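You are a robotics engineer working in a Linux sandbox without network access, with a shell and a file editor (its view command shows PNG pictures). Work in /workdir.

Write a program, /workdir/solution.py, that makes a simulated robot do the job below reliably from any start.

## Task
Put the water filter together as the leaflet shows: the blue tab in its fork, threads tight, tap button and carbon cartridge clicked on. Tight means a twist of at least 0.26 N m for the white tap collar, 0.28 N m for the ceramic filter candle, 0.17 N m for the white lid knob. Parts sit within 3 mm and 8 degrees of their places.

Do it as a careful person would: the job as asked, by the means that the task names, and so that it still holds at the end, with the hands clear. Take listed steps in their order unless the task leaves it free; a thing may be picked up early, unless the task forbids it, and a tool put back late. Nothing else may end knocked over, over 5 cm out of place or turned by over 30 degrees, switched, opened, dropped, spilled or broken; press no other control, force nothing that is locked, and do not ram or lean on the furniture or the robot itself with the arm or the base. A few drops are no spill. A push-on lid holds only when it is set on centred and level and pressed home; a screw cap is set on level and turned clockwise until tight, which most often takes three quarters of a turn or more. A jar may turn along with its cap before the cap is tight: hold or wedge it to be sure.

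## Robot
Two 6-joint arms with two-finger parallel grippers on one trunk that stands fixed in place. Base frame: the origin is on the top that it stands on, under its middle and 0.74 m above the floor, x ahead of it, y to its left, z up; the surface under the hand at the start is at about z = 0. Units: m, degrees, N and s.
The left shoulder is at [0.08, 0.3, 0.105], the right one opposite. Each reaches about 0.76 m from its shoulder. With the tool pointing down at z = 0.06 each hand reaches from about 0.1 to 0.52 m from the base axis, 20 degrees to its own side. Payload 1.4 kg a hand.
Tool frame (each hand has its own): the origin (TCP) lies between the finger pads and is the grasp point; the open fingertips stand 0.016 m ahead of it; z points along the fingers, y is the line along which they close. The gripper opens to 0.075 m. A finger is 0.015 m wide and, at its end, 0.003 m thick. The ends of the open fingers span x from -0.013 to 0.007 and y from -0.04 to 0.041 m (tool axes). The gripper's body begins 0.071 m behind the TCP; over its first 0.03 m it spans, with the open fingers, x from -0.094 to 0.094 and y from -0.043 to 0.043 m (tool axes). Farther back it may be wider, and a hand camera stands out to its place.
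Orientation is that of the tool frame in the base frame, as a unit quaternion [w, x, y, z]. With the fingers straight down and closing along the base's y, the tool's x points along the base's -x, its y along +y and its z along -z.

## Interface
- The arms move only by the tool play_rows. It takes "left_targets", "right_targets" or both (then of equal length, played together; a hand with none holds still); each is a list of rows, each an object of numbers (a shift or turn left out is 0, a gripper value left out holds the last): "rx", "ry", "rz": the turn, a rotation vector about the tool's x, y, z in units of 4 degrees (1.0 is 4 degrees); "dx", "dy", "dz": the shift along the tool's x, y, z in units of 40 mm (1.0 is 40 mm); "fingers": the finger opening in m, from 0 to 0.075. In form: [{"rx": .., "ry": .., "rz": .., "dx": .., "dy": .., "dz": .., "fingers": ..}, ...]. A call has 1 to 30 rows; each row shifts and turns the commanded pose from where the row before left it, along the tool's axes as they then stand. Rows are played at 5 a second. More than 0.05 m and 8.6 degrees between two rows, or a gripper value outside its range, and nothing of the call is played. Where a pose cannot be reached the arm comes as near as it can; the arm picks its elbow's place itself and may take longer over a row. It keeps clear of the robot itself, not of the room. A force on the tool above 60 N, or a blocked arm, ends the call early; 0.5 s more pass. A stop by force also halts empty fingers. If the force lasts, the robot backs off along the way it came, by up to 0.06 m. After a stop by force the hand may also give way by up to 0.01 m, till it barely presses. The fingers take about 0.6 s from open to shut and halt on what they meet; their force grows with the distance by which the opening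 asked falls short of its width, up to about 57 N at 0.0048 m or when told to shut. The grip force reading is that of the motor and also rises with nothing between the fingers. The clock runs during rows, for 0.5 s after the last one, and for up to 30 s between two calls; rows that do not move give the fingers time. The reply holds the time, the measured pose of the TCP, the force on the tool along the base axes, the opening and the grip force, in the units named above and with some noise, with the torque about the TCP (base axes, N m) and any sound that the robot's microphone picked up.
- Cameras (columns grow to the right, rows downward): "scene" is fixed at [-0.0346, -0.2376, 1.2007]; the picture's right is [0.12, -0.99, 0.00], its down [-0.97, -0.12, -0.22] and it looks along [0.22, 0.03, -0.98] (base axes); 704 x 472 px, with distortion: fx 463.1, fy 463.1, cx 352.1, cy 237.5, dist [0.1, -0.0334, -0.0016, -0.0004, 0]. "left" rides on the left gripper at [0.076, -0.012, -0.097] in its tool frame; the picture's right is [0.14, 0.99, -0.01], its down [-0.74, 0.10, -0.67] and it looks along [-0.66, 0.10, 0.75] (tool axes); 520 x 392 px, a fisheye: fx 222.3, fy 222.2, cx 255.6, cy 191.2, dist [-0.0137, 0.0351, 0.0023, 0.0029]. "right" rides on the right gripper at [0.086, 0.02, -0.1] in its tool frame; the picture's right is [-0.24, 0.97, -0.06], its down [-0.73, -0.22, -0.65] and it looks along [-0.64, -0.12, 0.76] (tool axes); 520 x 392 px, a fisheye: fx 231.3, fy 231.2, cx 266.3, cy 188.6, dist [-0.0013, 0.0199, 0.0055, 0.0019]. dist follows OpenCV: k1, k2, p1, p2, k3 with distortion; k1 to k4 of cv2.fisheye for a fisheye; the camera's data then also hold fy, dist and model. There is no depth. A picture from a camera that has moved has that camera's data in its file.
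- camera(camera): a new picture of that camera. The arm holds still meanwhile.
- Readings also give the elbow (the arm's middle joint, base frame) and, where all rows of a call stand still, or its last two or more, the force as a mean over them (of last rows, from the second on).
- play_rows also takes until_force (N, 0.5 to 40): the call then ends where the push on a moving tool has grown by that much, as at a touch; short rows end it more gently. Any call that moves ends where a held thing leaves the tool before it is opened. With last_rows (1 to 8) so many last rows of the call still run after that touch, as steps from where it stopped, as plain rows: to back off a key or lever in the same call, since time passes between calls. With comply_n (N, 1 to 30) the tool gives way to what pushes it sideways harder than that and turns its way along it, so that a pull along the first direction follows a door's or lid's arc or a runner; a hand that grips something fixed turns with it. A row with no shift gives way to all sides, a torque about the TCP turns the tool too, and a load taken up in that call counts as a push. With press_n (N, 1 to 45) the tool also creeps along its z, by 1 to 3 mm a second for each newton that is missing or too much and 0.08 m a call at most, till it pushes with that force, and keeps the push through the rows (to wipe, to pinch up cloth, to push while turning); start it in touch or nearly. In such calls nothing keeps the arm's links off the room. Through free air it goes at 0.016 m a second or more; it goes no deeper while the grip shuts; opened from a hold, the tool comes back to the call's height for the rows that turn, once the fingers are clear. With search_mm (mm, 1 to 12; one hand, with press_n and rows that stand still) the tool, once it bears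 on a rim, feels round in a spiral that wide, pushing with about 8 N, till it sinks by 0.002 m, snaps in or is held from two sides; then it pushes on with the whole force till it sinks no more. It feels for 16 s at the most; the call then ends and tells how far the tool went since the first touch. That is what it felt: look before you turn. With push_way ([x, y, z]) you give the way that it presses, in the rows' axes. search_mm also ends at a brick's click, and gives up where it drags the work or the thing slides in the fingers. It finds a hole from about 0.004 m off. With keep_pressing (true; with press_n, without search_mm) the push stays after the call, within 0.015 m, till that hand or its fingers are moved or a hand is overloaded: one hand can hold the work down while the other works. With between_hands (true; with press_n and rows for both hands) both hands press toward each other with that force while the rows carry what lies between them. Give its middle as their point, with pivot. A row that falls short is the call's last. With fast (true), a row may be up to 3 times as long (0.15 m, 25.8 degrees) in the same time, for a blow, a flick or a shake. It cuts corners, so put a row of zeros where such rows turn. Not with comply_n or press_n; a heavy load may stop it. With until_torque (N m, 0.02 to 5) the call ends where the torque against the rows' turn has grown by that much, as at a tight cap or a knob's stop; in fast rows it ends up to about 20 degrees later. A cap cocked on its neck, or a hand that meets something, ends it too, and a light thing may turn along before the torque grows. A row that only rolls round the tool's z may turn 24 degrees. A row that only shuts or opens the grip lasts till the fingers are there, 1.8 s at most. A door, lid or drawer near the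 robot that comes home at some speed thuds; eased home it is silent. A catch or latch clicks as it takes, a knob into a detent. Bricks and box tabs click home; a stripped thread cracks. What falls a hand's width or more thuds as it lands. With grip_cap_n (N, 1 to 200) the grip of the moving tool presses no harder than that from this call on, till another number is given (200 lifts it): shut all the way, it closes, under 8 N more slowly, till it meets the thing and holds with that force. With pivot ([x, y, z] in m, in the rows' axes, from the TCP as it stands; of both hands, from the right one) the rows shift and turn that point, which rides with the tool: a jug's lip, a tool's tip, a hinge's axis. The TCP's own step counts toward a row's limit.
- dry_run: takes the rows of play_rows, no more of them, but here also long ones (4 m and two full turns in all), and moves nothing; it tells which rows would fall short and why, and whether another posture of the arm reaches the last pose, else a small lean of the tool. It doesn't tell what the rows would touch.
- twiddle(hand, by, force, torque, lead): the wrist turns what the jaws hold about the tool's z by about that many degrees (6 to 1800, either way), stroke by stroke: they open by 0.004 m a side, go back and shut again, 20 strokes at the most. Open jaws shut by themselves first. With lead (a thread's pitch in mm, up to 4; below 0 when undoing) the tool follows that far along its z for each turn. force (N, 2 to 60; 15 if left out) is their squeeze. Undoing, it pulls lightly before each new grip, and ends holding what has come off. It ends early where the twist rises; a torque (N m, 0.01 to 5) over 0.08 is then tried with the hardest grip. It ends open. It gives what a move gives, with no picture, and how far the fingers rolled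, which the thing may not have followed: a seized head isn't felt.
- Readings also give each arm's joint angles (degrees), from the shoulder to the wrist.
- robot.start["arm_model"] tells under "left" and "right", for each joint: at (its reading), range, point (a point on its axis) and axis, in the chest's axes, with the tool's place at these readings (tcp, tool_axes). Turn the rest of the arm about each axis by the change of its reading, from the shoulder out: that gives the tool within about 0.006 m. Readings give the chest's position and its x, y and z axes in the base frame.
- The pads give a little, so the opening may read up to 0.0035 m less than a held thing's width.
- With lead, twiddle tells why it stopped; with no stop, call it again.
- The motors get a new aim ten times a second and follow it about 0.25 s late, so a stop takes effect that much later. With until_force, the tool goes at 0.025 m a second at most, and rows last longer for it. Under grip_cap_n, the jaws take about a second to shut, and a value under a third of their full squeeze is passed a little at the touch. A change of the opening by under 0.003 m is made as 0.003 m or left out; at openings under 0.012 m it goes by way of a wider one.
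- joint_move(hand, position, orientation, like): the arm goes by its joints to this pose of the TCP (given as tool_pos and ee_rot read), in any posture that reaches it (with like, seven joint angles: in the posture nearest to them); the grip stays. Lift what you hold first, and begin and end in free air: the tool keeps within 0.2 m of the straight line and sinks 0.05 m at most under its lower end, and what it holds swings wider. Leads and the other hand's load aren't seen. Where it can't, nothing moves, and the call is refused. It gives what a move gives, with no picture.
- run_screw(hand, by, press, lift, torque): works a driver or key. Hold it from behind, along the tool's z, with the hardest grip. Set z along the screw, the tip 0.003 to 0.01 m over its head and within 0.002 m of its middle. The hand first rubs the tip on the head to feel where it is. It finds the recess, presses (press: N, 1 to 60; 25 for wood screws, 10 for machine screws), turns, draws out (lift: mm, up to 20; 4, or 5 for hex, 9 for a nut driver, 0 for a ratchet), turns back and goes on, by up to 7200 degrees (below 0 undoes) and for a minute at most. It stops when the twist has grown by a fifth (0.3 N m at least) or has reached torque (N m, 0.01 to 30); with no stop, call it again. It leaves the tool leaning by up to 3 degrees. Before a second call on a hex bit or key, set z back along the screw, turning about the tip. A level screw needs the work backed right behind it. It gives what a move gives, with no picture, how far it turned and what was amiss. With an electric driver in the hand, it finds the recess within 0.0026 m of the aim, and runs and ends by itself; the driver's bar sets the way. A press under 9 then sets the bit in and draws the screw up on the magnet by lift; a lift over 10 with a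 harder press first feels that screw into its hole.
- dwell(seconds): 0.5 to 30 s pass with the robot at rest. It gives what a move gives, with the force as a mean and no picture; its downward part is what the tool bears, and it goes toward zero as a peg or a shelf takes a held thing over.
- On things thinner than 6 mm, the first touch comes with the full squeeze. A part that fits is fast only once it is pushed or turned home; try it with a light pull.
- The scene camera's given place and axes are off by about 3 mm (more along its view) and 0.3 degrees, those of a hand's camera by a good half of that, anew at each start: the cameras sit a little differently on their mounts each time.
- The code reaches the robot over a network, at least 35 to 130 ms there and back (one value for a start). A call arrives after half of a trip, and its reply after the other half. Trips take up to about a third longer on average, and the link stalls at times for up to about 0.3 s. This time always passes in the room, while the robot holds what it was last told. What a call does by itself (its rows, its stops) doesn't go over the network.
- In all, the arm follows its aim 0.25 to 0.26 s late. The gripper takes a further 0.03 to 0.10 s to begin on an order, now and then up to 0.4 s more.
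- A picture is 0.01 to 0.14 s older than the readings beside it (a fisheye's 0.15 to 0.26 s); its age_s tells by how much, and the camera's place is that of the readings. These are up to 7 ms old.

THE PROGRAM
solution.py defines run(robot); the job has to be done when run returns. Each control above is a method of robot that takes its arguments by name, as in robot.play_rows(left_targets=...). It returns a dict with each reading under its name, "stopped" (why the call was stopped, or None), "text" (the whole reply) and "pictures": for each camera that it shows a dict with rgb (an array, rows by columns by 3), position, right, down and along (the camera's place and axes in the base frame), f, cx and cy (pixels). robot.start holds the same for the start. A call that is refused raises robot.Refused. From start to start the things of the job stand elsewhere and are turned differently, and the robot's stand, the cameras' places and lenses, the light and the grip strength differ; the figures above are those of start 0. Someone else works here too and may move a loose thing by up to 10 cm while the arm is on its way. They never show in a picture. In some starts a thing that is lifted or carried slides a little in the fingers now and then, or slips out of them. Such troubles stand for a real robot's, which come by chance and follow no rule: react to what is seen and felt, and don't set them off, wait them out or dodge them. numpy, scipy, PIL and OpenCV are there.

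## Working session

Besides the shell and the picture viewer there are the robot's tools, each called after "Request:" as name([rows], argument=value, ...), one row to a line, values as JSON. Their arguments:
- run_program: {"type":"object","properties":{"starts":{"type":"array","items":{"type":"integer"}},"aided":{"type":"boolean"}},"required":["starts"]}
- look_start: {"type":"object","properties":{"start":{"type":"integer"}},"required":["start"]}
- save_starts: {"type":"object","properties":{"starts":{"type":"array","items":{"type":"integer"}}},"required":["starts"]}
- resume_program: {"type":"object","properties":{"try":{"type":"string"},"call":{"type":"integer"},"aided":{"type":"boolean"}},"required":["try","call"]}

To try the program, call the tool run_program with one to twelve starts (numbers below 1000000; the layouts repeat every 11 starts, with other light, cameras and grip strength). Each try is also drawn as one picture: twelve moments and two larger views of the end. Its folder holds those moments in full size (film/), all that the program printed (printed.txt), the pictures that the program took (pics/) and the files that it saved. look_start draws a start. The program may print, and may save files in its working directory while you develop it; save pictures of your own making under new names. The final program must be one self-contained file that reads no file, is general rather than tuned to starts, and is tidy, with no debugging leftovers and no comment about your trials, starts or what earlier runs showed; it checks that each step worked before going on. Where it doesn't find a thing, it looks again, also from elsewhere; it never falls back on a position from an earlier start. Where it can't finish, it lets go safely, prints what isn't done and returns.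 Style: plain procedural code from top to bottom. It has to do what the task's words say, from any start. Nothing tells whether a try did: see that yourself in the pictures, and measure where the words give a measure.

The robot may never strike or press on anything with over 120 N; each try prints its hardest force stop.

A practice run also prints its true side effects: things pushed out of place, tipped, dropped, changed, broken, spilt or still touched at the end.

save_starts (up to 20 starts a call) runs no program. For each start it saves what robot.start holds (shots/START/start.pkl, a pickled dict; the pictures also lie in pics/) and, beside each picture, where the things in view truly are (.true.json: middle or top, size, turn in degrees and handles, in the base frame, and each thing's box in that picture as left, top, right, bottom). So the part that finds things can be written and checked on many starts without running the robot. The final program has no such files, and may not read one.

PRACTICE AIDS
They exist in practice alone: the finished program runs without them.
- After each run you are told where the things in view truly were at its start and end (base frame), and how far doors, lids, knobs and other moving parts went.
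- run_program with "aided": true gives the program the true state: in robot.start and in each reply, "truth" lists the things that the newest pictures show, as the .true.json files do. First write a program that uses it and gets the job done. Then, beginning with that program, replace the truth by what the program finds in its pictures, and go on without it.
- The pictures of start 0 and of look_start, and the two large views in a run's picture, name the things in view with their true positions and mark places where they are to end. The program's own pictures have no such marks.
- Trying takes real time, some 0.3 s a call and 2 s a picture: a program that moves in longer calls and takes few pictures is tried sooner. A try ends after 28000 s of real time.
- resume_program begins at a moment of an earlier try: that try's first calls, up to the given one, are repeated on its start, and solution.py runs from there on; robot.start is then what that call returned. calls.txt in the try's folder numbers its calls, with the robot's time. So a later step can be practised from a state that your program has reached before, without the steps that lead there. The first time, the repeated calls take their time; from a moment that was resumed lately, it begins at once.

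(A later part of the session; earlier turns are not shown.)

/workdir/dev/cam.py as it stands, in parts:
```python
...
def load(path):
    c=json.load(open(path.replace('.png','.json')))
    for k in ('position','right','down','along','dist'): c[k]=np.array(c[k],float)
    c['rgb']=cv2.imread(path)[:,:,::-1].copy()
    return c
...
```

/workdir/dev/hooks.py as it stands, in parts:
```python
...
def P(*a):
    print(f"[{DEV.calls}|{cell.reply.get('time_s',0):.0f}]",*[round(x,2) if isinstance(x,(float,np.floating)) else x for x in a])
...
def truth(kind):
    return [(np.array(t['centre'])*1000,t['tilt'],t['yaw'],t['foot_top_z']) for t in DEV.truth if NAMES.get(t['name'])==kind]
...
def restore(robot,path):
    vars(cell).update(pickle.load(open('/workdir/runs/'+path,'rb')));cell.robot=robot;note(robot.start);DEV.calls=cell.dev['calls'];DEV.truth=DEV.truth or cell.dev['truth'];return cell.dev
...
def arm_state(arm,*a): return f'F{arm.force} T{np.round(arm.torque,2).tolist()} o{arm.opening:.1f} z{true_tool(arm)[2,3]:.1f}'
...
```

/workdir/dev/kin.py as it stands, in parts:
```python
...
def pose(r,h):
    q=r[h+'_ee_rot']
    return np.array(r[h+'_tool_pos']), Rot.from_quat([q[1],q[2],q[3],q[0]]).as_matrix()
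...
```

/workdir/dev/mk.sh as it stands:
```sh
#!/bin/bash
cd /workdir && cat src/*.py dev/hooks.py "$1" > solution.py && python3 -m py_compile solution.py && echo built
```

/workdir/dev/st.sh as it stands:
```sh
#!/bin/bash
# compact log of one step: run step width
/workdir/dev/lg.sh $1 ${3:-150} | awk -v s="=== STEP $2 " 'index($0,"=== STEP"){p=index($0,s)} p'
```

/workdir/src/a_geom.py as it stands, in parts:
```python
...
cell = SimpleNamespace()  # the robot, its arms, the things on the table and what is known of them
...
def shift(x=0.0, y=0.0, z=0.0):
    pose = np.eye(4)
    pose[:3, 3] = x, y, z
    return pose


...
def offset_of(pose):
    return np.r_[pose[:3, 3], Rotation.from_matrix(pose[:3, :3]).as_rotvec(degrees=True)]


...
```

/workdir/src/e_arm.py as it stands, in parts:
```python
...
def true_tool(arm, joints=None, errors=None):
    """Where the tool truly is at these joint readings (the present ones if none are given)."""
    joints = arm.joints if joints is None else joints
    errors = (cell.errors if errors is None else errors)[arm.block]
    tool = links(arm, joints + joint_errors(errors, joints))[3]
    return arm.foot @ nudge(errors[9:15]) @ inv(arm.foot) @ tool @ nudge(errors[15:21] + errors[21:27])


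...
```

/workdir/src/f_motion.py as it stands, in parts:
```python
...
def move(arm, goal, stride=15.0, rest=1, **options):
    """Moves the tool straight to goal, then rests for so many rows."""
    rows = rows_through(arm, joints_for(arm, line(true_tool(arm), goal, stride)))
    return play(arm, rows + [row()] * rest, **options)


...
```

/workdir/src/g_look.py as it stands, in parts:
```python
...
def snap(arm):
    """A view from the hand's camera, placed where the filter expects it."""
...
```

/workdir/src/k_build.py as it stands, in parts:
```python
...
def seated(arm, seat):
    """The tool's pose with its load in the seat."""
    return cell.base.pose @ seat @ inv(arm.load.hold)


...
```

Request:
run_program(starts=[1,5,6,7], aided=true)

```text
start 1: the program ran to its end; ended at 83 s after 41 calls; force stops 0; side effects: none; picture: runs/048_start1/film.png
truly, at the start (base frame, m): filter base middle [0.375, -0.085, 0.055], turned -92.0 degrees; red tap seal middle [0.402, -0.522, -0.007], turned -153.0 degrees; tap spindle middle [0.152, 0.049, 0.021], turned 112.0 degrees; mineral stone cartridge middle [0.315, 0.079, 0.011], turned -59.0 degrees; candle deck middle [0.494, 0.333, 0.013], turned -74.0 degrees; black rubber washer middle [0.318, -0.426, -0.007], turned -156.0 degrees; blue mesh sleeve middle [0.539, 0.001, 0.025], turned -160.0 degrees; black rubber washer middle [0.121, 0.121, -0.007], turned 76.0 degrees; blue mesh sleeve middle [0.228, -0.465, 0.025], turned 158.0 degrees; black rubber washer middle [0.189, -0.243, -0.007], turned 2.0 degrees; blue mesh sleeve middle [0.496, -0.498, 0.025], turned 3.0 degrees; clear upper tank middle [0.477, 0.133, 0.049], turned -70.0 degrees; blue filter lid middle [0.481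, -0.332, 0.014], turned -141.0 degrees; white tap collar middle [0.118, 0.215, 0.001], turned 51.0 degrees; blue tap button middle [0.26, 0.262, 0.0], turned -105.0 degrees; black carbon cartridge middle [0.263, 0.35, 0.005], turned 139.0 degrees
truly, at the end (base frame, m): filter base middle [0.375, -0.085, 0.055], turned -92.0 degrees; red tap seal middle [0.278, -0.073, 0.082], turned -78.0 degrees; tap spindle middle [0.152, 0.049, 0.021], turned 112.0 degrees; mineral stone cartridge middle [0.315, 0.079, 0.011], turned -59.0 degrees; candle deck middle [0.494, 0.333, 0.013], turned -74.0 degrees; black rubber washer middle [0.318, -0.426, -0.007], turned -156.0 degrees; blue mesh sleeve middle [0.539, 0.001, 0.025], turned -160.0 degrees; black rubber washer middle [0.121, 0.121, -0.007], turned 76.0 degrees; blue mesh sleeve middle [0.228, -0.465, 0.025], turned 158.0 degrees; black rubber washer middle [0.189, -0.243, -0.007], turned 2.0 degrees; blue mesh sleeve middle [0.496, -0.498, 0.025], turned 3.0 degrees; clear upper tank middle [0.477, 0.133, 0.049], turned -70.0 degrees; blue filter lid middle [0.481, -0.332, 0.014], turned -141.0 degrees; white tap collar middle [0.118, 0.215, 0.001], turned 51.0 degrees; blue tap button middle [0.26, 0.262, 0.0], turned -105.0 degrees; black carbon cartridge middle [0.263, 0.35, 0.005], turned 139.0 degrees

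start 5: the program ran to its end; ended at 98 s after 46 calls; force stops 0; side effects: none; picture: runs/048_start5/film.png
truly, at the start (base frame, m): filter base middle [0.354, 0.237, 0.049], turned -97.0 degrees; red tap seal middle [0.479, -0.211, -0.006], turned -123.0 degrees; tap spindle middle [0.309, -0.053, 0.019], turned 138.0 degrees; mineral stone cartridge middle [0.149, 0.233, 0.01], turned -113.0 degrees; candle deck middle [0.622, 0.634, 0.012], turned -89.0 degrees; black rubber washer middle [0.265, 0.102, -0.006], turned -126.0 degrees; blue mesh sleeve middle [0.175, 0.336, 0.023], turned 33.0 degrees; black rubber washer middle [0.06, 0.1, -0.006], turned -149.0 degrees; blue mesh sleeve middle [0.338, -0.107, 0.023], turned -107.0 degrees; black rubber washer middle [0.163, 0.151, -0.006], turned 130.0 degrees; blue mesh sleeve middle [0.267, 0.481, 0.023], turned 176.0 degrees; clear upper tank middle [0.559, 0.359, 0.043], turned -90.0 degrees; blue filter lid middle [0.469, -0.062, 0.013], turned 23.0 degrees; white tap collar middle [0.106, 0.527, 0.001], turned -155.0 degrees; blue tap button middle [0.269, 0.558, 0.0], turned -17.0 degrees; black carbon cartridge middle [0.402, 0.625, 0.005], turned -156.0 degrees
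truly, at the end (base frame, m): filter base middle [0.354, 0.237, 0.049], turned -97.0 degrees; red tap seal middle [0.137, -0.001, -0.006], turned -84.0 degrees; tap spindle middle [0.309, -0.053, 0.019], turned 138.0 degrees; mineral stone cartridge middle [0.149, 0.233, 0.01], turned -113.0 degrees; candle deck middle [0.622, 0.634, 0.012], turned -89.0 degrees; black rubber washer middle [0.265, 0.102, -0.006], turned -126.0 degrees; blue mesh sleeve middle [0.175, 0.336, 0.023], turned 33.0 degrees; black rubber washer middle [0.06, 0.1, -0.006], turned -149.0 degrees; blue mesh sleeve middle [0.338, -0.107, 0.023], turned -107.0 degrees; black rubber washer middle [0.163, 0.151, -0.006], turned 130.0 degrees; blue mesh sleeve middle [0.267, 0.481, 0.023], turned 176.0 degrees; clear upper tank middle [0.559, 0.359, 0.043], turned -90.0 degrees; blue filter lid middle [0.469, -0.062, 0.013], turned 23.0 degrees; white tap collar middle [0.106, 0.527, 0.001], turned -155.0 degrees; blue tap button middle [0.269, 0.558, 0.0], turned -17.0 degrees; black carbon cartridge middle [0.402, 0.625, 0.005], turned -156.0 degrees

start 6: the program ran to its end; ended at 97 s after 50 calls; force stops 0; side effects: none; picture: runs/048_start6/film.png
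truly, at the start (base frame, m): filter base middle [0.341, -0.016, 0.061], turned -78.0 degrees; red tap seal middle [0.172, -0.004, 0.001], turned -61.0 degrees; tap spindle middle [0.271, 0.136, 0.028], turned -157.0 degrees; mineral stone cartridge middle [0.338, 0.214, 0.018], turned -98.0 degrees; candle deck middle [0.508, 0.499, 0.021], turned -87.0 degrees; black rubber washer middle [0.202, 0.152, 0.001], turned -155.0 degrees; blue mesh sleeve middle [0.308, 0.333, 0.032], turned -130.0 degrees; black rubber washer middle [0.263, -0.179, 0.001], turned 176.0 degrees; blue mesh sleeve middle [0.369, -0.424, 0.032], turned 19.0 degrees; black rubber washer middle [0.207, -0.149, 0.001], turned -65.0 degrees; blue mesh sleeve middle [0.205, -0.398, 0.032], turned 137.0 degrees; clear upper tank middle [0.486, 0.231, 0.055], turned 175.0 degrees; blue filter lid middle [0.454, -0.236, 0.022], turned -30.0 degrees; white tap collar middle [0.354, 0.283, 0.009], turned -110.0 degrees; blue tap button middle [0.152, 0.076, 0.008], turned -144.0 degrees; black carbon cartridge middle [0.146, 0.404, 0.013], turned -171.0 degrees
truly, at the end (base frame, m): filter base middle [0.342, -0.016, 0.061], turned -78.0 degrees; red tap seal middle [0.245, -0.03, 0.086], turned -41.0 degrees; tap spindle middle [0.271, 0.136, 0.028], turned -157.0 degrees; mineral stone cartridge middle [0.338, 0.214, 0.018], turned -98.0 degrees; candle deck middle [0.508, 0.499, 0.021], turned -87.0 degrees; black rubber washer middle [0.202, 0.152, 0.001], turned -155.0 degrees; blue mesh sleeve middle [0.308, 0.333, 0.032], turned -130.0 degrees; black rubber washer middle [0.263, -0.179, 0.001], turned 176.0 degrees; blue mesh sleeve middle [0.369, -0.424, 0.032], turned 19.0 degrees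; black rubber washer middle [0.207, -0.149, 0.001], turned -65.0 degrees; blue mesh sleeve middle [0.205, -0.398, 0.032], turned 137.0 degrees; clear upper tank middle [0.486, 0.231, 0.055], turned 175.0 degrees; blue filter lid middle [0.454, -0.236, 0.022], turned -30.0 degrees; white tap collar middle [0.354, 0.283, 0.009], turned -110.0 degrees; blue tap button middle [0.152, 0.076, 0.008], turned -144.0 degrees; black carbon cartridge middle [0.146, 0.404, 0.013], turned -171.0 degrees

start 7: the program ran to its end; ended at 83 s after 41 calls; force stops 0; side effects: none; picture: runs/048_start7/film.png
truly, at the start (base frame, m): filter base middle [0.366, 0.205, 0.061], turned -110.0 degrees; red tap seal middle [0.138, 0.043, 0.0], turned -23.0 degrees; tap spindle middle [0.492, 0.26, 0.028], turned 59.0 degrees; mineral stone cartridge middle [0.135, 0.426, 0.017], turned -68.0 degrees; candle deck middle [0.456, -0.036, 0.02], turned -99.0 degrees; black rubber washer middle [0.228, 0.446, 0.0], turned 98.0 degrees; blue mesh sleeve middle [0.394, 0.592, 0.032], turned 59.0 degrees; black rubber washer middle [0.457, -0.215, 0.0], turned 81.0 degrees; blue mesh sleeve middle [0.267, -0.164, 0.032], turned -127.0 degrees; black rubber washer middle [0.336, 0.021, 0.0], turned -161.0 degrees; blue mesh sleeve middle [0.189, -0.253, 0.032], turned -16.0 degrees; clear upper tank middle [0.491, 0.39, 0.055], turned -95.0 degrees; blue filter lid middle [0.689, 0.572, 0.021], turned -67.0 degrees; white tap collar middle [0.308, 0.3, 0.008], turned -58.0 degrees; blue tap button middle [0.167, 0.339, 0.007], turned 124.0 degrees; black carbon cartridge middle [0.259, 0.62, 0.012], turned -8.0 degrees
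truly, at the end (base frame, m): filter base middle [0.366, 0.205, 0.061], turned -110.0 degrees; red tap seal middle [0.281, 0.248, 0.085], turned 22.0 degrees; tap spindle middle [0.492, 0.26, 0.028], turned 59.0 degrees; mineral stone cartridge middle [0.135, 0.426, 0.017], turned -68.0 degrees; candle deck middle [0.456, -0.036, 0.02], turned -99.0 degrees; black rubber washer middle [0.228, 0.446, 0.0], turned 98.0 degrees; blue mesh sleeve middle [0.394, 0.592, 0.032], turned 59.0 degrees; black rubber washer middle [0.457, -0.215, 0.0], turned 81.0 degrees; blue mesh sleeve middle [0.267, -0.164, 0.032], turned -127.0 degrees; black rubber washer middle [0.336, 0.021, 0.0], turned -161.0 degrees; blue mesh sleeve middle [0.189, -0.253, 0.032], turned -16.0 degrees; clear upper tank middle [0.491, 0.39, 0.055], turned -95.0 degrees; blue filter lid middle [0.689, 0.572, 0.021], turned -67.0 degrees; white tap collar middle [0.308, 0.3, 0.008], turned -58.0 degrees; blue tap button middle [0.167, 0.339, 0.007], turned 124.0 degrees; black carbon cartridge middle [0.259, 0.62, 0.012], turned -8.0 degrees
```

```bash
cd /workdir && for s in 1 5 6 7; do echo == $s; grep -v "in reach\|survey\|barred" runs/048_start$s/log.txt | cut -c1-220; done
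```

```text
== 1
[5|10] next_carry seal [278.  -74.8  69.9] -> (seal[ 398. -518.    0.] plan(right w0 t20 -30>140 sFalse m33) None)
[16|46] calibrate right -> None base est [398.7 -78.6  -3.3] -92.0 size 0.984 true [375. -85.  55.] tilt 0 yaw -92.0 [-0.009, 0.12]
[21|52] go_above seal[ 400. -522.   -4.] plan(right w0 t20 -30>140 sFalse m33) -> True
[24|58] lower right [ 404.1 -510.1    7.3] 3 -> 4.4 F[-1.7  1.5  4.1] T[-0.03, 0.09, -0.01] o20.3 z11.7
[25|60] grip right seal 0 -> None F[-2.2  0.8  4.3] T[0.01, 0.06, 0.01] o2.1 z11.8
[29|66] off_seat right [   1.5 -122.4   96.2] -> [ -2.1   4.6   6.8 -12.2  -0.3   0.2]
[31|69] off_seat right [   1.5 -122.4   96.2] -> [ 0.2  0.3  3.2 -0.6  0.3  0.1]
[33|76] lower right [264.  -67.6  83.4] 2 -> 17.9 F[-1.  -0.9  3.1] T[-0.05, -0.01, -0.02] o2.1 z101.3
[33|76] seat [275.5 -73.7  66.3] base est [398.5 -78.3  -4.6] -92.1 size 0.992 true [375. -85.  55.] tilt 0 yaw -92.0 [-0.009, 0.12]
[34|76] landed [ 1.  -2.9 15.6 11.6 -0.2  0.1] F[-1.  -0.9  3.1] T[-0.05, -0.01, -0.02] o2.1 z101.1 [([281.0, -74.0, 83.0], 6, [0.078, 0.088])]
[34|76] KEPT h.pkl
[36|78] pulled [ 1.1 -0.9 15.9 10.6 -0.4  0.3] F[ 2.7 -1.1  4.5] T[-0.05, 0.03, 0.01] o2.1 z101.2 [([281.0, -74.0, 83.0], 5, [0.079, 0.087])]
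[38|80] level [ 1.2 -1.1 17.3  3.4 -0.1  0.5] F[1.4 0.4 4.8] T[-0.07, 0.04, 0.0] o2.1 z101.3 [([280.0, -73.0, 84.0], 2, [0.081, 0.088])]
[40|83] KEPT p0.pkl
[41|83] seat_check right seal [   0.  -124.1   71.5] -> [ -0.9   0.6  17.7  -2.  -10.7  -0. ]
[41|83] [ -0.9   0.6  17.7  -2.  -10.7  -0. ] [([278.0, -73.0, 82.0], 13, [0.075, 0.089])]
real 102 cpu 24 {'play_rows': [15, 31, 58], 'camera': [15, 17, 0], 'dry_run': [1, 0, 0], 'play_rows+press': [2, 3, 4], 'play_rows+load': [4, 12, 10], 'play_rows+press+load': [4, 14, 12]}
== 5
[5|10] next_carry seal [275.4 255.4  62.1] -> (seal[ 484. -208.    0.] plan(right w180 t4 10>70 sFalse m31) [140.   0.   0.])
[11|41] go_above seal[ 479. -212.   -3.] plan(right w180 t4 10>70 sFalse m31) -> True
[14|47] lower right [ 480.9 -223.2    7.8] 3 -> 3.0 F[-1.  -0.1  4.4] T[-0.01, 0.07, 0.0] o19.2 z10.8
[15|49] grip right seal 0 -> None F[ 0.5 -0.1  5.5] T[0.01, -0.08, -0.02] o2.0 z11.1
[23|63] lower right [150.2  -4.6  11.8] -> 3.1 F[0.3 0.  4.3] T[0.12, 0.01, 0.04] o2.0 z14.9
[26|66] set_down right [140.   0.   0.] 70.0 -> None
[26|66] next_carry seal [275.4 255.4  62.1] -> (seal[140.   0.  -0.] plan(left w0 t20 -70>90 sFalse m35) None)
[35|82] calibrate left -> None base est [378.1 241.   -4.4] -97.7 size 0.875 true [354. 237.  49.] tilt 0 yaw -97.0 [-0.008, 0.106]
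[40|88] go_above seal[135.  -1.  -2.] plan(left w0 t20 -70>90 sFalse m35) -> True
[43|94] lower left [144.2   5.4   8.6] 3 -> 6.8 F[ 0.3 -0.4  4.2] T[0.04, 0.0, -0.01] o19.5 z15.5
[44|94]   >> stopped in row 4 (left hand): the held thing left the tool; the commanded pose is now the measured one | stopped in row 4 (left hand)=the held thing left the tool; the commanded pose is now the measured one
[44|96] grip left seal 0 -> None F[0.2 0.3 4.5] T[0.0, -0.02, 0.03] o0.0 z19.4
[46|98] TROUBLE the seal did not come along
real 134 cpu 25 {'play_rows': [19, 43, 73], 'camera': [13, 16, 0], 'dry_run': [2, 0, 0], 'play_rows+press': [4, 8, 8], 'play_rows+load': [5, 11, 8], 'play_rows+press+load': [3, 11, 8]}
== 6
[10|36] next_carry seal [248.5 -19.7  69.4] -> (seal[173.   5.   0.] plan(left w180 t20 -70>20 sFalse m33) None)
[22|59] calibrate left -> None base est [365.4  -1.4   0.5] -77.6 size 0.967 true [341. -16.  61.] tilt 0 yaw -78.0 [-0.001, 0.124]
[27|65] go_above seal[173.  -1.   0.] plan(left w180 t20 -70>20 sFalse m33) -> True
[30|71] lower left [160.5  -3.1  11.2] 3 -> 6.6 F[-0.   0.4  5.8] T[0.01, 0.03, -0.04] o19.5 z17.8
[31|73] grip left seal 0 -> None F[-0.6  1.3  9.1] T[-0.02, -0.03, -0.03] o1.5 z19.3
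[36|78] off_seat left [  -0.8 -122.    96.2] -> [ 2.5 -4.1  7.5 12.  -0.1 -0.5]
[38|80] off_seat left [  -0.8 -122.    96.2] -> [-2.7 -0.2  1.6  0.1  0.4  0.9]
[40|82] off_seat left [  -0.8 -122.    96.2] -> [ 0.  -0.7  0.3  0.3  0.2  0.1]
[42|90] lower left [236.4 -30.7  86.8] 2 -> 17.4 F[-0.1 -0.1  3.1] T[0.04, 0.03, 0.05] o1.5 z104.2
[42|90] seat [247.9 -25.7  69.7] base est [364.9   0.    0.7] -77.6 size 0.966 true [341. -16.  61.] tilt 0 yaw -78.0 [-0.001, 0.124]
[43|90] landed [  1.2  -1.2  15.9 -12.7  -0.1  -0.2] F[-0.1 -0.1  3.1] T[0.04, 0.03, 0.05] o1.5 z104.5 [([246.0, -30.0, 88.0], 6, [0.083, 0.092])]
[43|90] KEPT h.pkl
[45|92] pulled [  0.8  -4.2  15.3 -12.2  -0.3  -0.4] F[ 1.2 -0.1  3.4] T[0.03, -0.01, -0.03] o2.2 z103.8 [([245.0, -30.0, 87.0], 10, [0.081, 0.093])]
[47|94] level [ 1.  -2.5 15.  -5.  -0.4 -0.6] F[ 0.6 -1.   4.2] T[0.04, 0.01, -0.01] o2.2 z102.3 [([245.0, -30.0, 87.0], 17, [0.079, 0.094])]
[49|97] KEPT p0.pkl
[50|97] seat_check left seal [   0.  -124.1   71.5] -> [ 1.4 -1.7 12.2  0.5  1.1  0. ]
[50|97] [ 1.4 -1.7 12.2  0.5  1.1  0. ] [([245.0, -30.0, 86.0], 16, [0.079, 0.094])]
real 144 cpu 26 {'play_rows': [20, 42, 70], 'camera': [17, 18, 0], 'dry_run': [1, 0, 0], 'play_rows+press': [2, 5, 4], 'play_rows+load': [6, 15, 10], 'play_rows+press+load': [4, 19, 12]}
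== 7
[5|10] next_carry seal [279.1 239.4  69. ] -> (seal[138.  39.   0.] plan(left w0 t20 -70>100 sFalse m33) None)
[16|47] calibrate left -> None base est [392.6 202.6   0.2] -110.9 size 0.967 true [366. 205.  61.] tilt 0 yaw -110.0 [-0.002, 0.124]
[19|52] go_above seal[137.  40.   0.] plan(left w0 t20 -70>100 sFalse m33) -> True
[22|58] lower left [148.1  46.4  11.4] 3 -> 6.2 F[-0.2  0.9  4.5] T[-0.07, 0.05, -0.01] o19.8 z17.6
[23|60] grip left seal 0 -> None F[-0.5  0.8  3.1] T[-0.06, 0.0, -0.02] o1.9 z17.5
[27|64] off_seat left [   2.2 -123.7   96.2] -> [  2.6   4.7   7.  -11.6   0.2   0.2]
[29|67] off_seat left [   2.2 -123.7   96.2] -> [-1.7 -1.2  3.3 -0.   0.1 -0.3]
[31|69] off_seat left [   2.2 -123.7   96.2] -> [-0.  -0.3 -0.3 -0.   0.   0.1]
[33|76] lower left [281.  257.5  86.5] 2 -> 17.5 F[-0.4 -0.4  3.6] T[0.02, 0.04, -0.01] o1.9 z104.0
[33|76] seat [280.3 245.   69.5] base est [392.7 202.3   0.2] -110.8 size 0.969 true [366. 205.  61.] tilt 0 yaw -110.0 [-0.002, 0.124]
[34|76] landed [ 0.5 -2.1 15.8 11.9 -0.1 -0. ] F[-0.4 -0.4  3.6] T[0.02, 0.04, -0.01] o1.9 z104.0 [([282.0, 242.0, 88.0], 7, [0.083, 0.093])]
[34|76] KEPT h.pkl
[36|78] pulled [ 0.4 -1.4 16.1 10.9 -0.1  0.2] F[-1.  -2.7  4.9] T[-0.02, 0.06, -0.01] o1.9 z104.2 [([282.0, 242.0, 88.0], 6, [0.083, 0.092])]
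[38|80] level [ 0.   0.3 16.7  4.2  0.2  0.1] F[-1.2 -0.1  3.7] T[-0.02, 0.0, 0.01] o1.9 z103.6 [([282.0, 245.0, 89.0], 1, [0.086, 0.091])]
[40|83] KEPT p0.pkl
[41|83] seat_check left seal [   0.  -124.1   71.5] -> None
[41|83] None [([281.0, 248.0, 85.0], 33, [0.072, 0.098])]
real 119 cpu 25 {'play_rows': [14, 33, 57], 'camera': [15, 17, 0], 'dry_run': [1, 0, 0], 'play_rows+press': [2, 3, 4], 'play_rows+load': [5, 13, 10], 'play_rows+press+load': [4, 15, 11]}
```

```bash
cd /workdir && cat > dev/pv2.py <<'E'
# last N hand pictures of each run, cropped near the fingertips: N runs...
import sys,glob,cv2,numpy as np
n=int(sys.argv[1]);rows=[]
for r in sys.argv[2:]:
    fs=sorted(f for f in glob.glob(f'/workdir/runs/{r}/pics/*.png') if 'scene' not in f)[-n:]
    z=min(2.4,1500/n/170)
    ims=[cv2.resize(cv2.imread(f)[::-1,::-1][150:310,175:345],None,fx=z,fy=z,interpolation=cv2.INTER_CUBIC) for f in fs]
    ims=[np.clip(i*(200/np.percentile(i,90)),0,255).astype(np.uint8) for i in ims]
    rows.append(np.hstack(ims+[ims[0]*0]*(n-len(ims))))
cv2.imwrite('/tmp/v.jpg',np.vstack(rows))
E
python3 dev/pv2.py 4 048_start1 048_start6 048_start7
```

```text
(no output)
```

View /tmp/v.jpg

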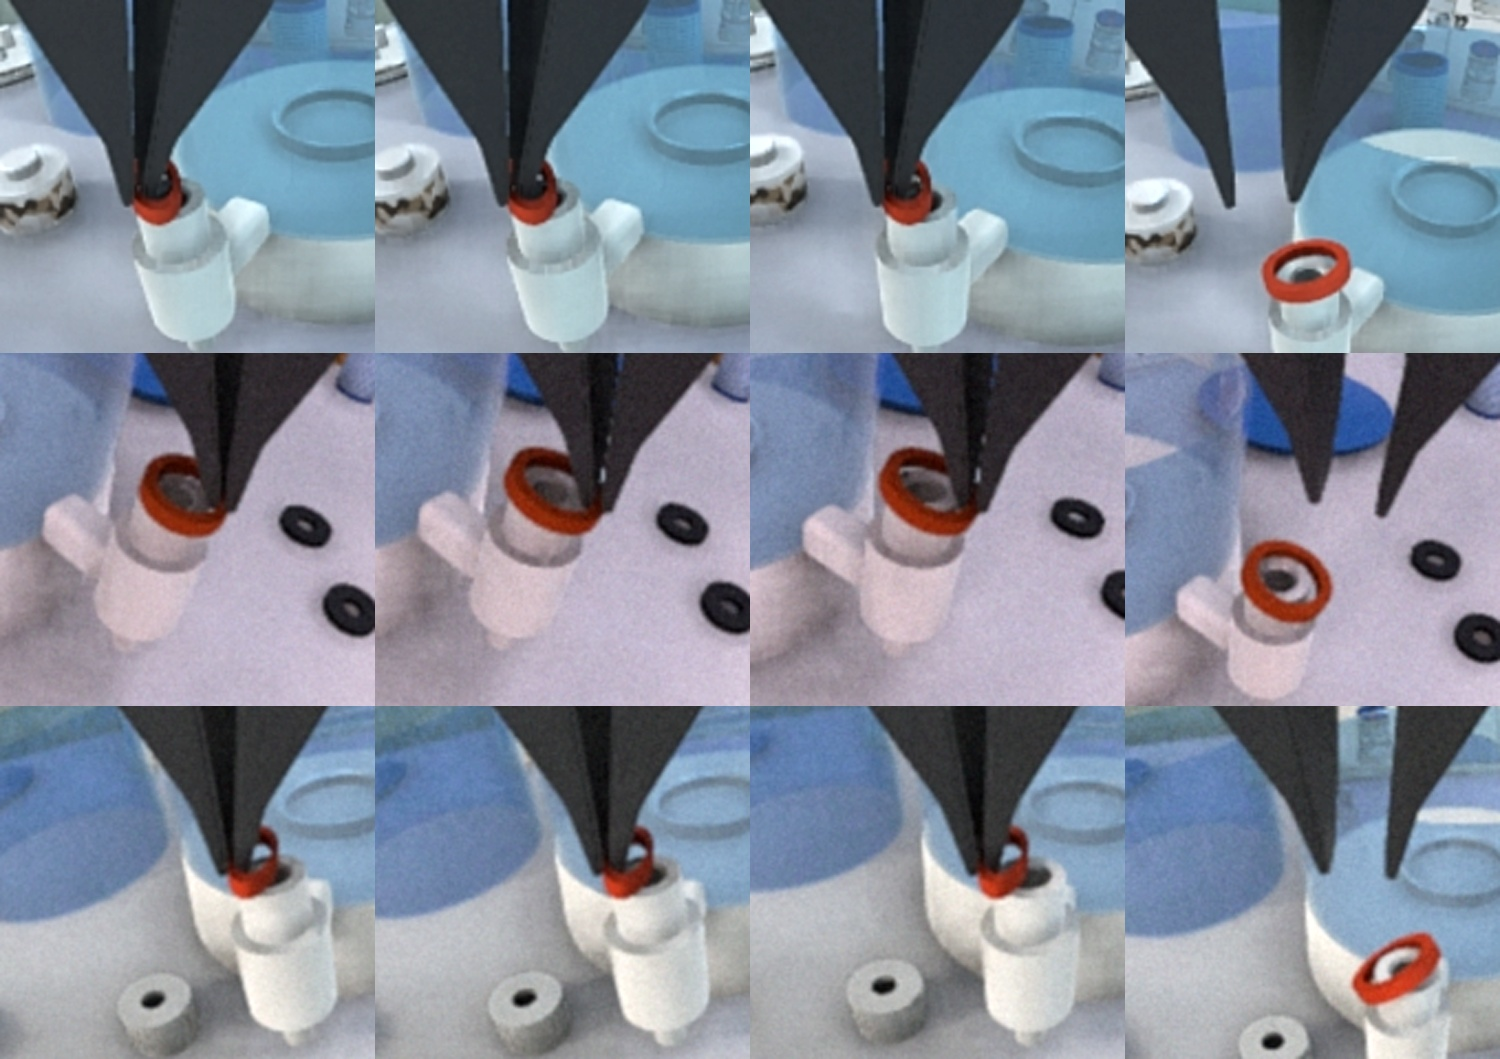

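```bash
cd /workdir && grep -H "grip .* \(seal\|washer\)" runs/0[234]*/log.txt | cut -c1-150 | awk '{print $1,$3,$4,$(NF-1)}' | column -c 200 | head -30
cat > exp/e34.py <<'E'
def ST(): return [(t[0].round().tolist(),t[1],t[3]) for t in truth('seal')]
def rd(arm,seat): return offset_of(inv(cell.base.pose@seat)@true_tool(arm)@arm.load.hold)
def experiment(robot):
    d=restore(robot,'048_start7/h.pkl');seat=d['seat'];arm=[a for a in cell.arms if a.load][0]
    side=np.sign(inv(arm.load.hold)[1,3])
    def show(tag):
        v=snap(arm);P(tag,rd(arm,seat),arm_state(arm),ST())
    for y,z in ((19,26),(19,14),(19,11),(19,8)):
        move(arm,seated(arm,seat@shift(0,side*y,z)),4);show((y,z))
E
dev/mk.sh exp/e34.py
```

```text
builtbash: column: command not found
```

Request:
resume_program(try="048_start7", call=34, aided=true)

```text
start 7: the program ran to its end; ended at 82 s after 8 calls; force stops 0; side effects: filter seal is still touched; picture: runs/049_start7/film.png
truly, at the start (base frame, m): filter base middle [0.366, 0.205, 0.061], turned -110.0 degrees; red tap seal middle [0.138, 0.043, 0.0], turned -23.0 degrees; tap spindle middle [0.492, 0.26, 0.028], turned 59.0 degrees; mineral stone cartridge middle [0.135, 0.426, 0.017], turned -68.0 degrees; candle deck middle [0.456, -0.036, 0.02], turned -99.0 degrees; black rubber washer middle [0.228, 0.446, 0.0], turned 98.0 degrees; blue mesh sleeve middle [0.394, 0.592, 0.032], turned 59.0 degrees; black rubber washer middle [0.457, -0.215, 0.0], turned 81.0 degrees; blue mesh sleeve middle [0.267, -0.164, 0.032], turned -127.0 degrees; black rubber washer middle [0.336, 0.021, 0.0], turned -161.0 degrees; blue mesh sleeve middle [0.189, -0.253, 0.032], turned -16.0 degrees; clear upper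 tank middle [0.491, 0.39, 0.055], turned -95.0 degrees; blue filter lid middle [0.689, 0.572, 0.021], turned -67.0 degrees; white tap collar middle [0.308, 0.3, 0.008], turned -58.0 degrees; blue tap button middle [0.167, 0.339, 0.007], turned 124.0 degrees; black carbon cartridge middle [0.259, 0.62, 0.012], turned -8.0 degrees
truly, at the end (base frame, m): filter base middle [0.366, 0.205, 0.061], turned -110.0 degrees; red tap seal middle [0.285, 0.263, 0.081], turned 45.0 degrees; tap spindle middle [0.492, 0.26, 0.028], turned 59.0 degrees; mineral stone cartridge middle [0.135, 0.426, 0.017], turned -68.0 degrees; candle deck middle [0.456, -0.036, 0.02], turned -99.0 degrees; black rubber washer middle [0.228, 0.446, 0.0], turned 98.0 degrees; blue mesh sleeve middle [0.394, 0.592, 0.032], turned 59.0 degrees; black rubber washer middle [0.457, -0.215, 0.0], turned 81.0 degrees; blue mesh sleeve middle [0.267, -0.164, 0.032], turned -127.0 degrees; black rubber washer middle [0.336, 0.021, 0.0], turned -161.0 degrees; blue mesh sleeve middle [0.189, -0.253, 0.032], turned -16.0 degrees; clear upper tank middle [0.491, 0.39, 0.055], turned -95.0 degrees; blue filter lid middle [0.689, 0.572, 0.021], turned -67.0 degrees; white tap collar middle [0.308, 0.3, 0.008], turned -58.0 degrees; blue tap button middle [0.167, 0.339, 0.007], turned 124.0 degrees; black carbon cartridge middle [0.259, 0.62, 0.012], turned -8.0 degrees
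```

```bash
cd /workdir && cat runs/049_start7/log.txt | cut -c1-220; python3 dev/pv2.py 4 049_start7
```

```text
[36|78] (19, 26) [ 0.5 18.7 25.6  0.2  0.   0.3] F[-1.1  0.4 -0.7] T[0.05, -0.01, -0.01] o1.9 z111.4 [([286.0, 263.0, 97.0], 5, [0.093, 0.101])]
[38|80] (19, 14) [-0.8 18.5 13.9 -0.4 -0.1 -0.3] F[ 0.8 -0.8  0.6] T[0.01, 0.0, 0.02] o1.9 z99.9 [([284.0, 262.0, 86.0], 5, [0.081, 0.09])]
[40|81] (19, 11) [-0.1 18.2 10.6  0.1 -0.  -0.4] F[0.2 1.2 0.8] T[-0.01, 0.03, 0.0] o1.9 z96.8 [([285.0, 263.0, 83.0], 5, [0.078, 0.087])]
[42|82] (19, 8) [-0.3 19.   8.7 -0.1  0.1 -0. ] F[ 0.3 -0.8 -0.1] T[-0.01, 0.05, -0.05] o1.9 z94.9 [([285.0, 263.0, 81.0], 5, [0.077, 0.085])]
real 69 cpu 1 {'play_rows+load': [4, 7, 6], 'camera': [4, 3, 0]}
```

View /tmp/v.jpg

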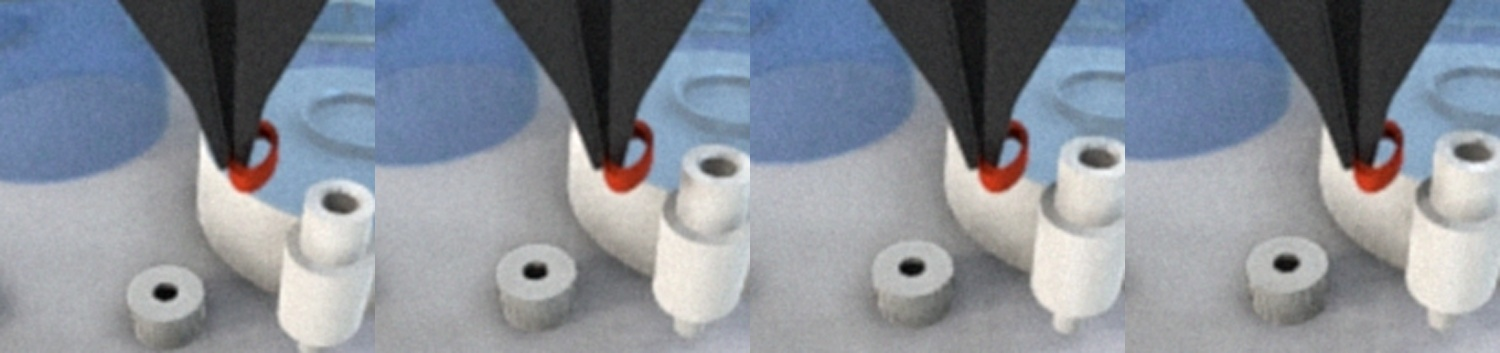

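```bash
cd /workdir && grep -H "grip .* \(seal\|washer\)" runs/0[234]*/log.txt | cut -c6-150 | awk '{printf "%s %s %s; ", $1,$4,$(NF-1)}' | sed 's/\/log.txt//g'; echo; grep -n "def grip" -A16 old/v6/j_hands.py; grep -n '"seal"\|"washer"' old/v6/i_plan.py; dev/st.sh 042_start6 0 200 | head -60
```

```text
033_start2:[55|114] washer o28.1; 033_start4:[52|105] washer o29.9; 035_start2:[53|113] washer o28.4; 035_start4:[43|96] washer o29.1; 035_start5:[26|70] seal o25.3; 035_start5:[69|151] seal o25.0; 036_start6:[43|122] seal o27.3; 042_start3:[24|57] seal o24.1; 042_start3:[50|95] seal o26.9; 042_start3:[75|146] seal o26.9; 042_start3:[353|648] washer o29.4; 042_start3:[389|721] washer o29.4; 042_start3:[404|747] washer o30.1; 042_start5:[24|66] seal o22.0; 042_start5:[68|175] seal o22.0; 042_start5:[492|1044] washer o25.5; 042_start5:[615|1298] washer o24.0; 042_start5:[635|1341] washer o23.8; 042_start6:[30|79] seal o25.1; 042_start6:[479|861] washer o30.7; 042_start6:[500|900] washer o30.7; 042_start6:[523|939] washer o30.1; 042_start7:[22|62] seal o25.1; 042_start7:[56|148] seal o25.5; 042_start7:[495|1014] washer o30.8; 042_start7:[518|1050] washer o29.3; 042_start7:[550|1101] washer o29.6; 046_start3:[21|56] seal o0.0; 046_start5:[15|48] seal o2.0; 046_start6:[32|74] seal o1.9; 046_start7:[23|61] seal o2.3; 048_start1:[25|60] seal o2.1; 048_start5:[15|49] seal o2.0; 048_start5:[44|96] seal o0.0; 048_start6:[31|73] seal o1.5; 048_start7:[23|60] seal o1.9; 
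49:def grip(arm, kind, squeeze, askew=False):
50-    """Shuts the fingers on a part; with no squeeze, only a little beyond its width."""
51-    width = PARTS[kind].width * cell.size
52-    if squeeze:
53-        set_fingers(arm, 0, 3, grip_cap_n=squeeze)
54-    else:
55-        set_fingers(arm, width - 4, 4, grip_cap_n=200)
56-    if not width - 6 < arm.opening < width + (22 if askew else 4):
57-        raise Trouble(f"the fingers missed the {kind}")
58-
59-
60-def go_above(thing, plan):
61-    """Takes the hand above its grasp, by eye. Tells whether the thing lies as the plan took it to."""
62-    arm, planned = plan.arm, thing.pose
63-
64-    def above(height):
65-        return shift(z=height) @ grasp_of(thing.kind, thing.pose, plan.pick, plan.tilt, plan.way)
14:    "seal": part(71.5, 88.7, 17, 3.4, 13, 29.8, (0, 20, 40), 0),
21:    "washer": part(132.2, 150.6, 0, 3.4, 13, 33.6, (8, 25, 44), 14),
198:    if kind in ("seal", "spindle", "collar", "button"):
200:    if kind in ("washer", "candle", "sleeve"):
[10|38] === STEP 0 ('seal', 0)
[10|38] next_carry seal [248.5 -19.7 69.4] -> (seal[173. 5. 0.] plan(right w0 t20 70>100 sFalse m28) None)
[22|62] calibrate right -> None base est [366. -0.4 -0.5] -78.2 size 0.968 true [341. -16. 61.] tilt 0 yaw -78.0 [-0.001, 0.124]
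[26|67] go_above seal[172. 2. -0.] plan(right w0 t20 70>100 sFalse m28) -> True
[29|73] lower 3 -> 5.6 F[0.2 -0.1 4.5] T[-0.02, 0.04, -0.03] o45.0 z16.3
[30|79] grip right seal 0 0 -> None F[0.1 0.2 1.4] T[-0.03, 0.01, 0.04] o25.1 z16.2
[33|84] off [-1.2 1.6 31.5 -0.1 0.1 -0.1]
[35|86] off [6.7 -0.5 10.6 0.3 -6.7 -0.2]
[37|88] off [-1. 2.2 18.5 1.8 -0. -0. ]
[39|91] off [-2.1 2. 21.1 0.3 3.8 0.1]
[43|96] best_hand fn (8 14 20 28 36 44) (0 35) 27.2 False -> (right 20 130.0 0.0)
[57|119] lower 6 -> 5.0 F[-0.3 -0.4 7. ] T[0.03, 0.05, 0.03] o22.9 z95.3
[58|121] bear 12 0 moved [0.6 -1.2 -0.6] [-0.3 -0.2 0.1] F[-0.8 -1.2 11.7] T[0.05, 0.17, 0.0] o22.9 z94.7 [-0. 1. 0. 1. 1. -0.]
[59|123] bear 20 0 moved [0.7 -1.1 -0.9] [-0.2 -0.2 -0. ] F[-1.6 -1.6 18.7] T[0.06, 0.18, 0.03] o22.9 z93.8 [-0. 1. 1. 1. 2. -1.]
[62|125] seat_check right seal [0. -124.1 71.5] -> [-0. 0.3 -0.6 -1.8 -1.9 -0. ]
[62|125] base est [365.5 0.8 -0.3] -78.2 size 0.969 true [341. -16. 61.] tilt 0 yaw -78.0 [-0.001, 0.124] [(([246., -26., 84.]), 41, -115.0, [0.069, 0.099])]
```

```bash
cd /workdir && cat src/a_geom.py | sed -n 1,87p; sed -n 1,123p src/b_bodies.py
```

```text
"""Puts the water filter together in the leaflet's order. Lengths are in mm, angles in degrees."""
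import re
from types import SimpleNamespace

import cv2
import numpy as np
from numpy.linalg import inv
from scipy import ndimage
from scipy.spatial import ConvexHull
from scipy.spatial.transform import Rotation
from scipy.special import expit

UP = np.array([0.0, 0.0, 1.0])
cell = SimpleNamespace()  # the robot, its arms, the things on the table and what is known of them


class Trouble(Exception):
    """A step did not work out."""


class Lost(Trouble):
    """A thing is not where it was last seen."""


# ---------------------------------------------------------------- poses
# A pose is a 4 x 4 matrix. A thing's pose also holds its size against the shapes given below.

def shift(x=0.0, y=0.0, z=0.0):
    pose = np.eye(4)
    pose[:3, 3] = x, y, z
    return pose


def spin(axis, degrees):
    """The turn about the axis "x", "y" or "z"; a stack of them for an array of angles."""
    i, j = {"x": (1, 2), "y": (2, 0), "z": (0, 1)}[axis]
    pose = np.tile(np.eye(4), np.shape(degrees) + (1, 1))
    pose[..., i, i] = pose[..., j, j] = np.cos(np.radians(degrees))
    pose[..., j, i] = np.sin(np.radians(degrees))
    pose[..., i, j] = -pose[..., j, i]
    return pose


def nudge(offset):
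    """The pose with this shift (first three values) and rotation vector (last three)."""
    pose = shift(*offset[:3])
    pose[:3, :3] = cv2.Rodrigues(np.radians(np.array(offset[3:6], float)))[0]
    return pose


def offset_of(pose):
    return np.r_[pose[:3, 3], Rotation.from_matrix(pose[:3, :3]).as_rotvec(degrees=True)]


def grow(factor):
    return np.diag([factor, factor, factor, 1.0])


def size_of(pose):
    return norm(pose[:3, 0])


def apply(pose, points):
    return np.asarray(points, float) @ np.swapaxes(pose[..., :3, :3], -1, -2) + (
        pose[:3, 3] if pose.ndim == 2 else pose[..., None, :3, 3])


def norm(vectors):
    return np.linalg.norm(vectors, axis=-1)


def wrap(degrees):
    return (degrees + 180.0) % 360.0 - 180.0


def bearing(vector):
    return np.degrees(np.arctan2(vector[..., 1], vector[..., 0]))


def lean(pose):
    return np.degrees(np.arccos(np.clip(pose[2, 2] / size_of(pose), -1, 1)))


def slopes_of(function, values):
    """The derivatives of the function by each of the values, along the last axis."""
    here = function(values)
    return np.stack([function(values + 1e-3 * step) - here for step in np.eye(len(values))], -1) * 1e3


# ---------------------------------------------------------------- shapes: lists of bodies

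FAR = 60.0  # distances to a shape are known up to this
PITCH = 2.0  # of the table's map
MAP = np.stack(np.meshgrid(np.arange(-80, 800, PITCH), np.arange(-860, 920, PITCH), 0.0, indexing="ij"), -1)[:, :, 0]


def circle(radius, height, count):
    angles = np.arange(count) * 2 * np.pi / count
    return np.stack([radius * np.cos(angles), radius * np.sin(angles), np.full(count, float(height))], 1)


def lathe(profile, x=0.0, y=0.0, clear=False):
    """A body of revolution. profile: its corners, clockwise from the top; each a radius, a height, and the
    weight of that edge where it shows as a crease and not as a contour."""
    corners = np.array(profile, float)
    (radius, top), bottom = corners[:, :2].max(0), corners[:, 1].min()
    grid = np.zeros((int((top - bottom + 2 * FAR) * 5) + 2, int((radius + FAR) * 5) + 2), np.uint8)
    cv2.fillPoly(grid, [np.round((corners[:, :2] + (0, FAR - bottom)) * 5).astype(np.int32)], 1)
    outside, within = (cv2.distanceTransform(mask, cv2.DIST_L2, 5) for mask in (1 - grid, grid))
    return {"corners": corners, "grid": (outside - np.maximum(within - 1, 0)) / 5, "pose": shift(x, y), "clear": clear,
            "low": np.array([-radius, -radius, bottom]), "high": np.array([radius, radius, top]),
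            "points": np.concatenate([circle(r, z, 20) for r, z, _ in corners])}


def post(x, y, radius, top, bottom=0.0):
    return lathe([(0, top, 0), (radius, top, 1), (radius, bottom, 1), (0, bottom, 0)], x, y)


def hull(corners, weight=1.0):
    """A convex body with these corners; its sharp edges count with this weight."""
    corners = np.array(corners, float)
    body = ConvexHull(corners)
    lines = [corners[np.delete(face, k)] for i, face in enumerate(body.simplices)
             for k, j in enumerate(body.neighbors[i])
             if j > i and weight and body.equations[i, :3] @ body.equations[j, :3] < 0.9]
    return {"planes": np.unique(body.equations.round(5), axis=0), "lines": lines, "weight": weight, "points": corners,
            "pose": np.eye(4), "clear": False, "low": corners.min(0), "high": corners.max(0)}


def box(xs, ys, zs, weight=1.0):
    return hull([(x, y, z) for x in xs for y in ys for z in zs], weight)


def heap(area, height, slope=0.0):
    """A body of this height that covers an area of the table's map, and leans away from the robot by this slope."""
    pose = np.eye(4)
    pose[0, 2] = slope
    return {"map": cv2.distanceTransform(np.uint8(~area), cv2.DIST_L2, 5) * PITCH, "pose": pose, "clear": True,
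            "low": MAP[0, 0] - 20 * UP, "high": MAP[-1, -1] + height * UP}


def placed(shape, pose):
    return [dict(body, pose=pose @ body["pose"]) for body in shape]


def distances(shape, points, most=FAR):
    """How far each point lies outside the shape, up to most."""
    flat = points.reshape(-1, 3)
    nearest = np.full(len(flat), most)
    for body in shape:
        size = size_of(body["pose"])
        middle = apply(body["pose"], (body["low"] + body["high"]) / 2)
        near = np.flatnonzero(np.abs(flat[:, 1] - middle[1]) < size * norm(body["high"] - body["low"]) / 2 + most)
        local = apply(inv(body["pose"]), flat[near])
        within = np.all((local > body["low"] - most) & (local < body["high"] + most), -1)
        near, local = near[within], local[within]
        if "planes" in body:
            found = (local @ body["planes"][:, :3].T + body["planes"][:, 3]).max(1)
        elif "map" in body:
            cells = ((local[:, :2] - body["low"][:2]) / PITCH + 0.5).astype(int).clip(0, np.array(body["map"].shape) - 1)
            found = np.maximum(body["map"][cells[:, 0], cells[:, 1]], local[:, 2] - body["high"][2])
        else:
            column = np.minimum(np.hypot(local[:, 0], local[:, 1]), body["high"][0] + FAR) * 5 + 0.5
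            found = body["grid"][((local[:, 2] - body["low"][2] + FAR) * 5 + 0.5).astype(int), column.astype(int)]
        found = np.maximum(found, 0.4 * found + 5) if body.get("guarded") else found  # the robot itself keeps off it
        nearest[near] = np.minimum(nearest[near], found * size)
    return nearest.reshape(points.shape[:-1])


def body_outline(body, eye, spacing):
    """Pieces of a body's edges and flanks as seen from eye: each its points, directions and weight."""
    lines = [(a, b, body["weight"]) for a, b in body.get("lines", [])]
    corners = body.get("corners", np.zeros((0, 3)))
    facing = np.arctan2(eye[1], eye[0])
    for (r0, z0, _), (r, z, weight), (r2, z2, _) in zip(np.roll(corners, 1, 0), corners, np.roll(corners, -1, 0)):
        if r > 0:
            out = apply(spin("z", np.degrees(facing)), circle(1, 0, int(np.clip(2 * np.pi * r / spacing, 10, 120))))
            before, after = ((out @ eye - r) * fall + (eye[2] - z) * run for fall, run in ((z0 - z, r - r0), (z - z2, r2 - r)))
            weights = np.where(before * after < 0, 1.0, weight)
            yield (r * out + z * UP)[weights > 0], np.cross(UP, out)[weights > 0], weights[weights > 0]
        if z - z2 > 0.5 and max(r, r2) > 0:
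            cosine = (r + (r2 - r) * (eye[2] - z) / (z2 - z)) / max(np.hypot(*eye[:2]), 1e-6)
            for a in (facing + np.arccos(cosine) * side for side in (1, -1) if abs(cosine) < 1):
                out = np.array([np.cos(a), np.sin(a), 0.0])
                lines.append((r * out + z * UP, r2 * out + z2 * UP, 1.0))
    for a, b, weight in lines:
        count = int(norm(b - a) / spacing + 0.3)
        yield (a + (np.arange(count)[:, None] + 0.5) / max(count, 1) * (b - a),
               np.tile((b - a) / norm(b - a), (count, 1)), weight)


def outline(shape, eye, pitch):
    """Points on the shape's edges and flanks, pitch apart as seen from eye, with directions and weights."""
    points, ways, weights = [], [], []
    for body in shape:
        local = apply(inv(body["pose"]), eye)
        for piece, way, weight in body_outline(body, local, pitch * norm(local - (body["low"] + body["high"]) / 2)):
            points.append(apply(body["pose"], piece))
            ways.append(way @ body["pose"][:3, :3].T)
            weights.append(np.ones(len(piece)) * weight)
    return np.concatenate(points), np.concatenate(ways), np.concatenate(weights)


def hidden(screen, points, eye, length=330):
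    """Which points the screen, a shape, hides from eye."""
    length = min(norm(points - eye).max(initial=0) - 25, length)
    steps = np.r_[0.7, 1.3, np.arange(2.0, 30.0, 1.4), np.arange(30.0, length, 3.0)]
    rays = (eye - points) / norm(eye - points)[:, None]
    along = points[:, None] + rays[:, None] * steps[:, None]
    return (distances([body for body in screen if not body["clear"]], along, 0.0) < -0.15).any(1)
```

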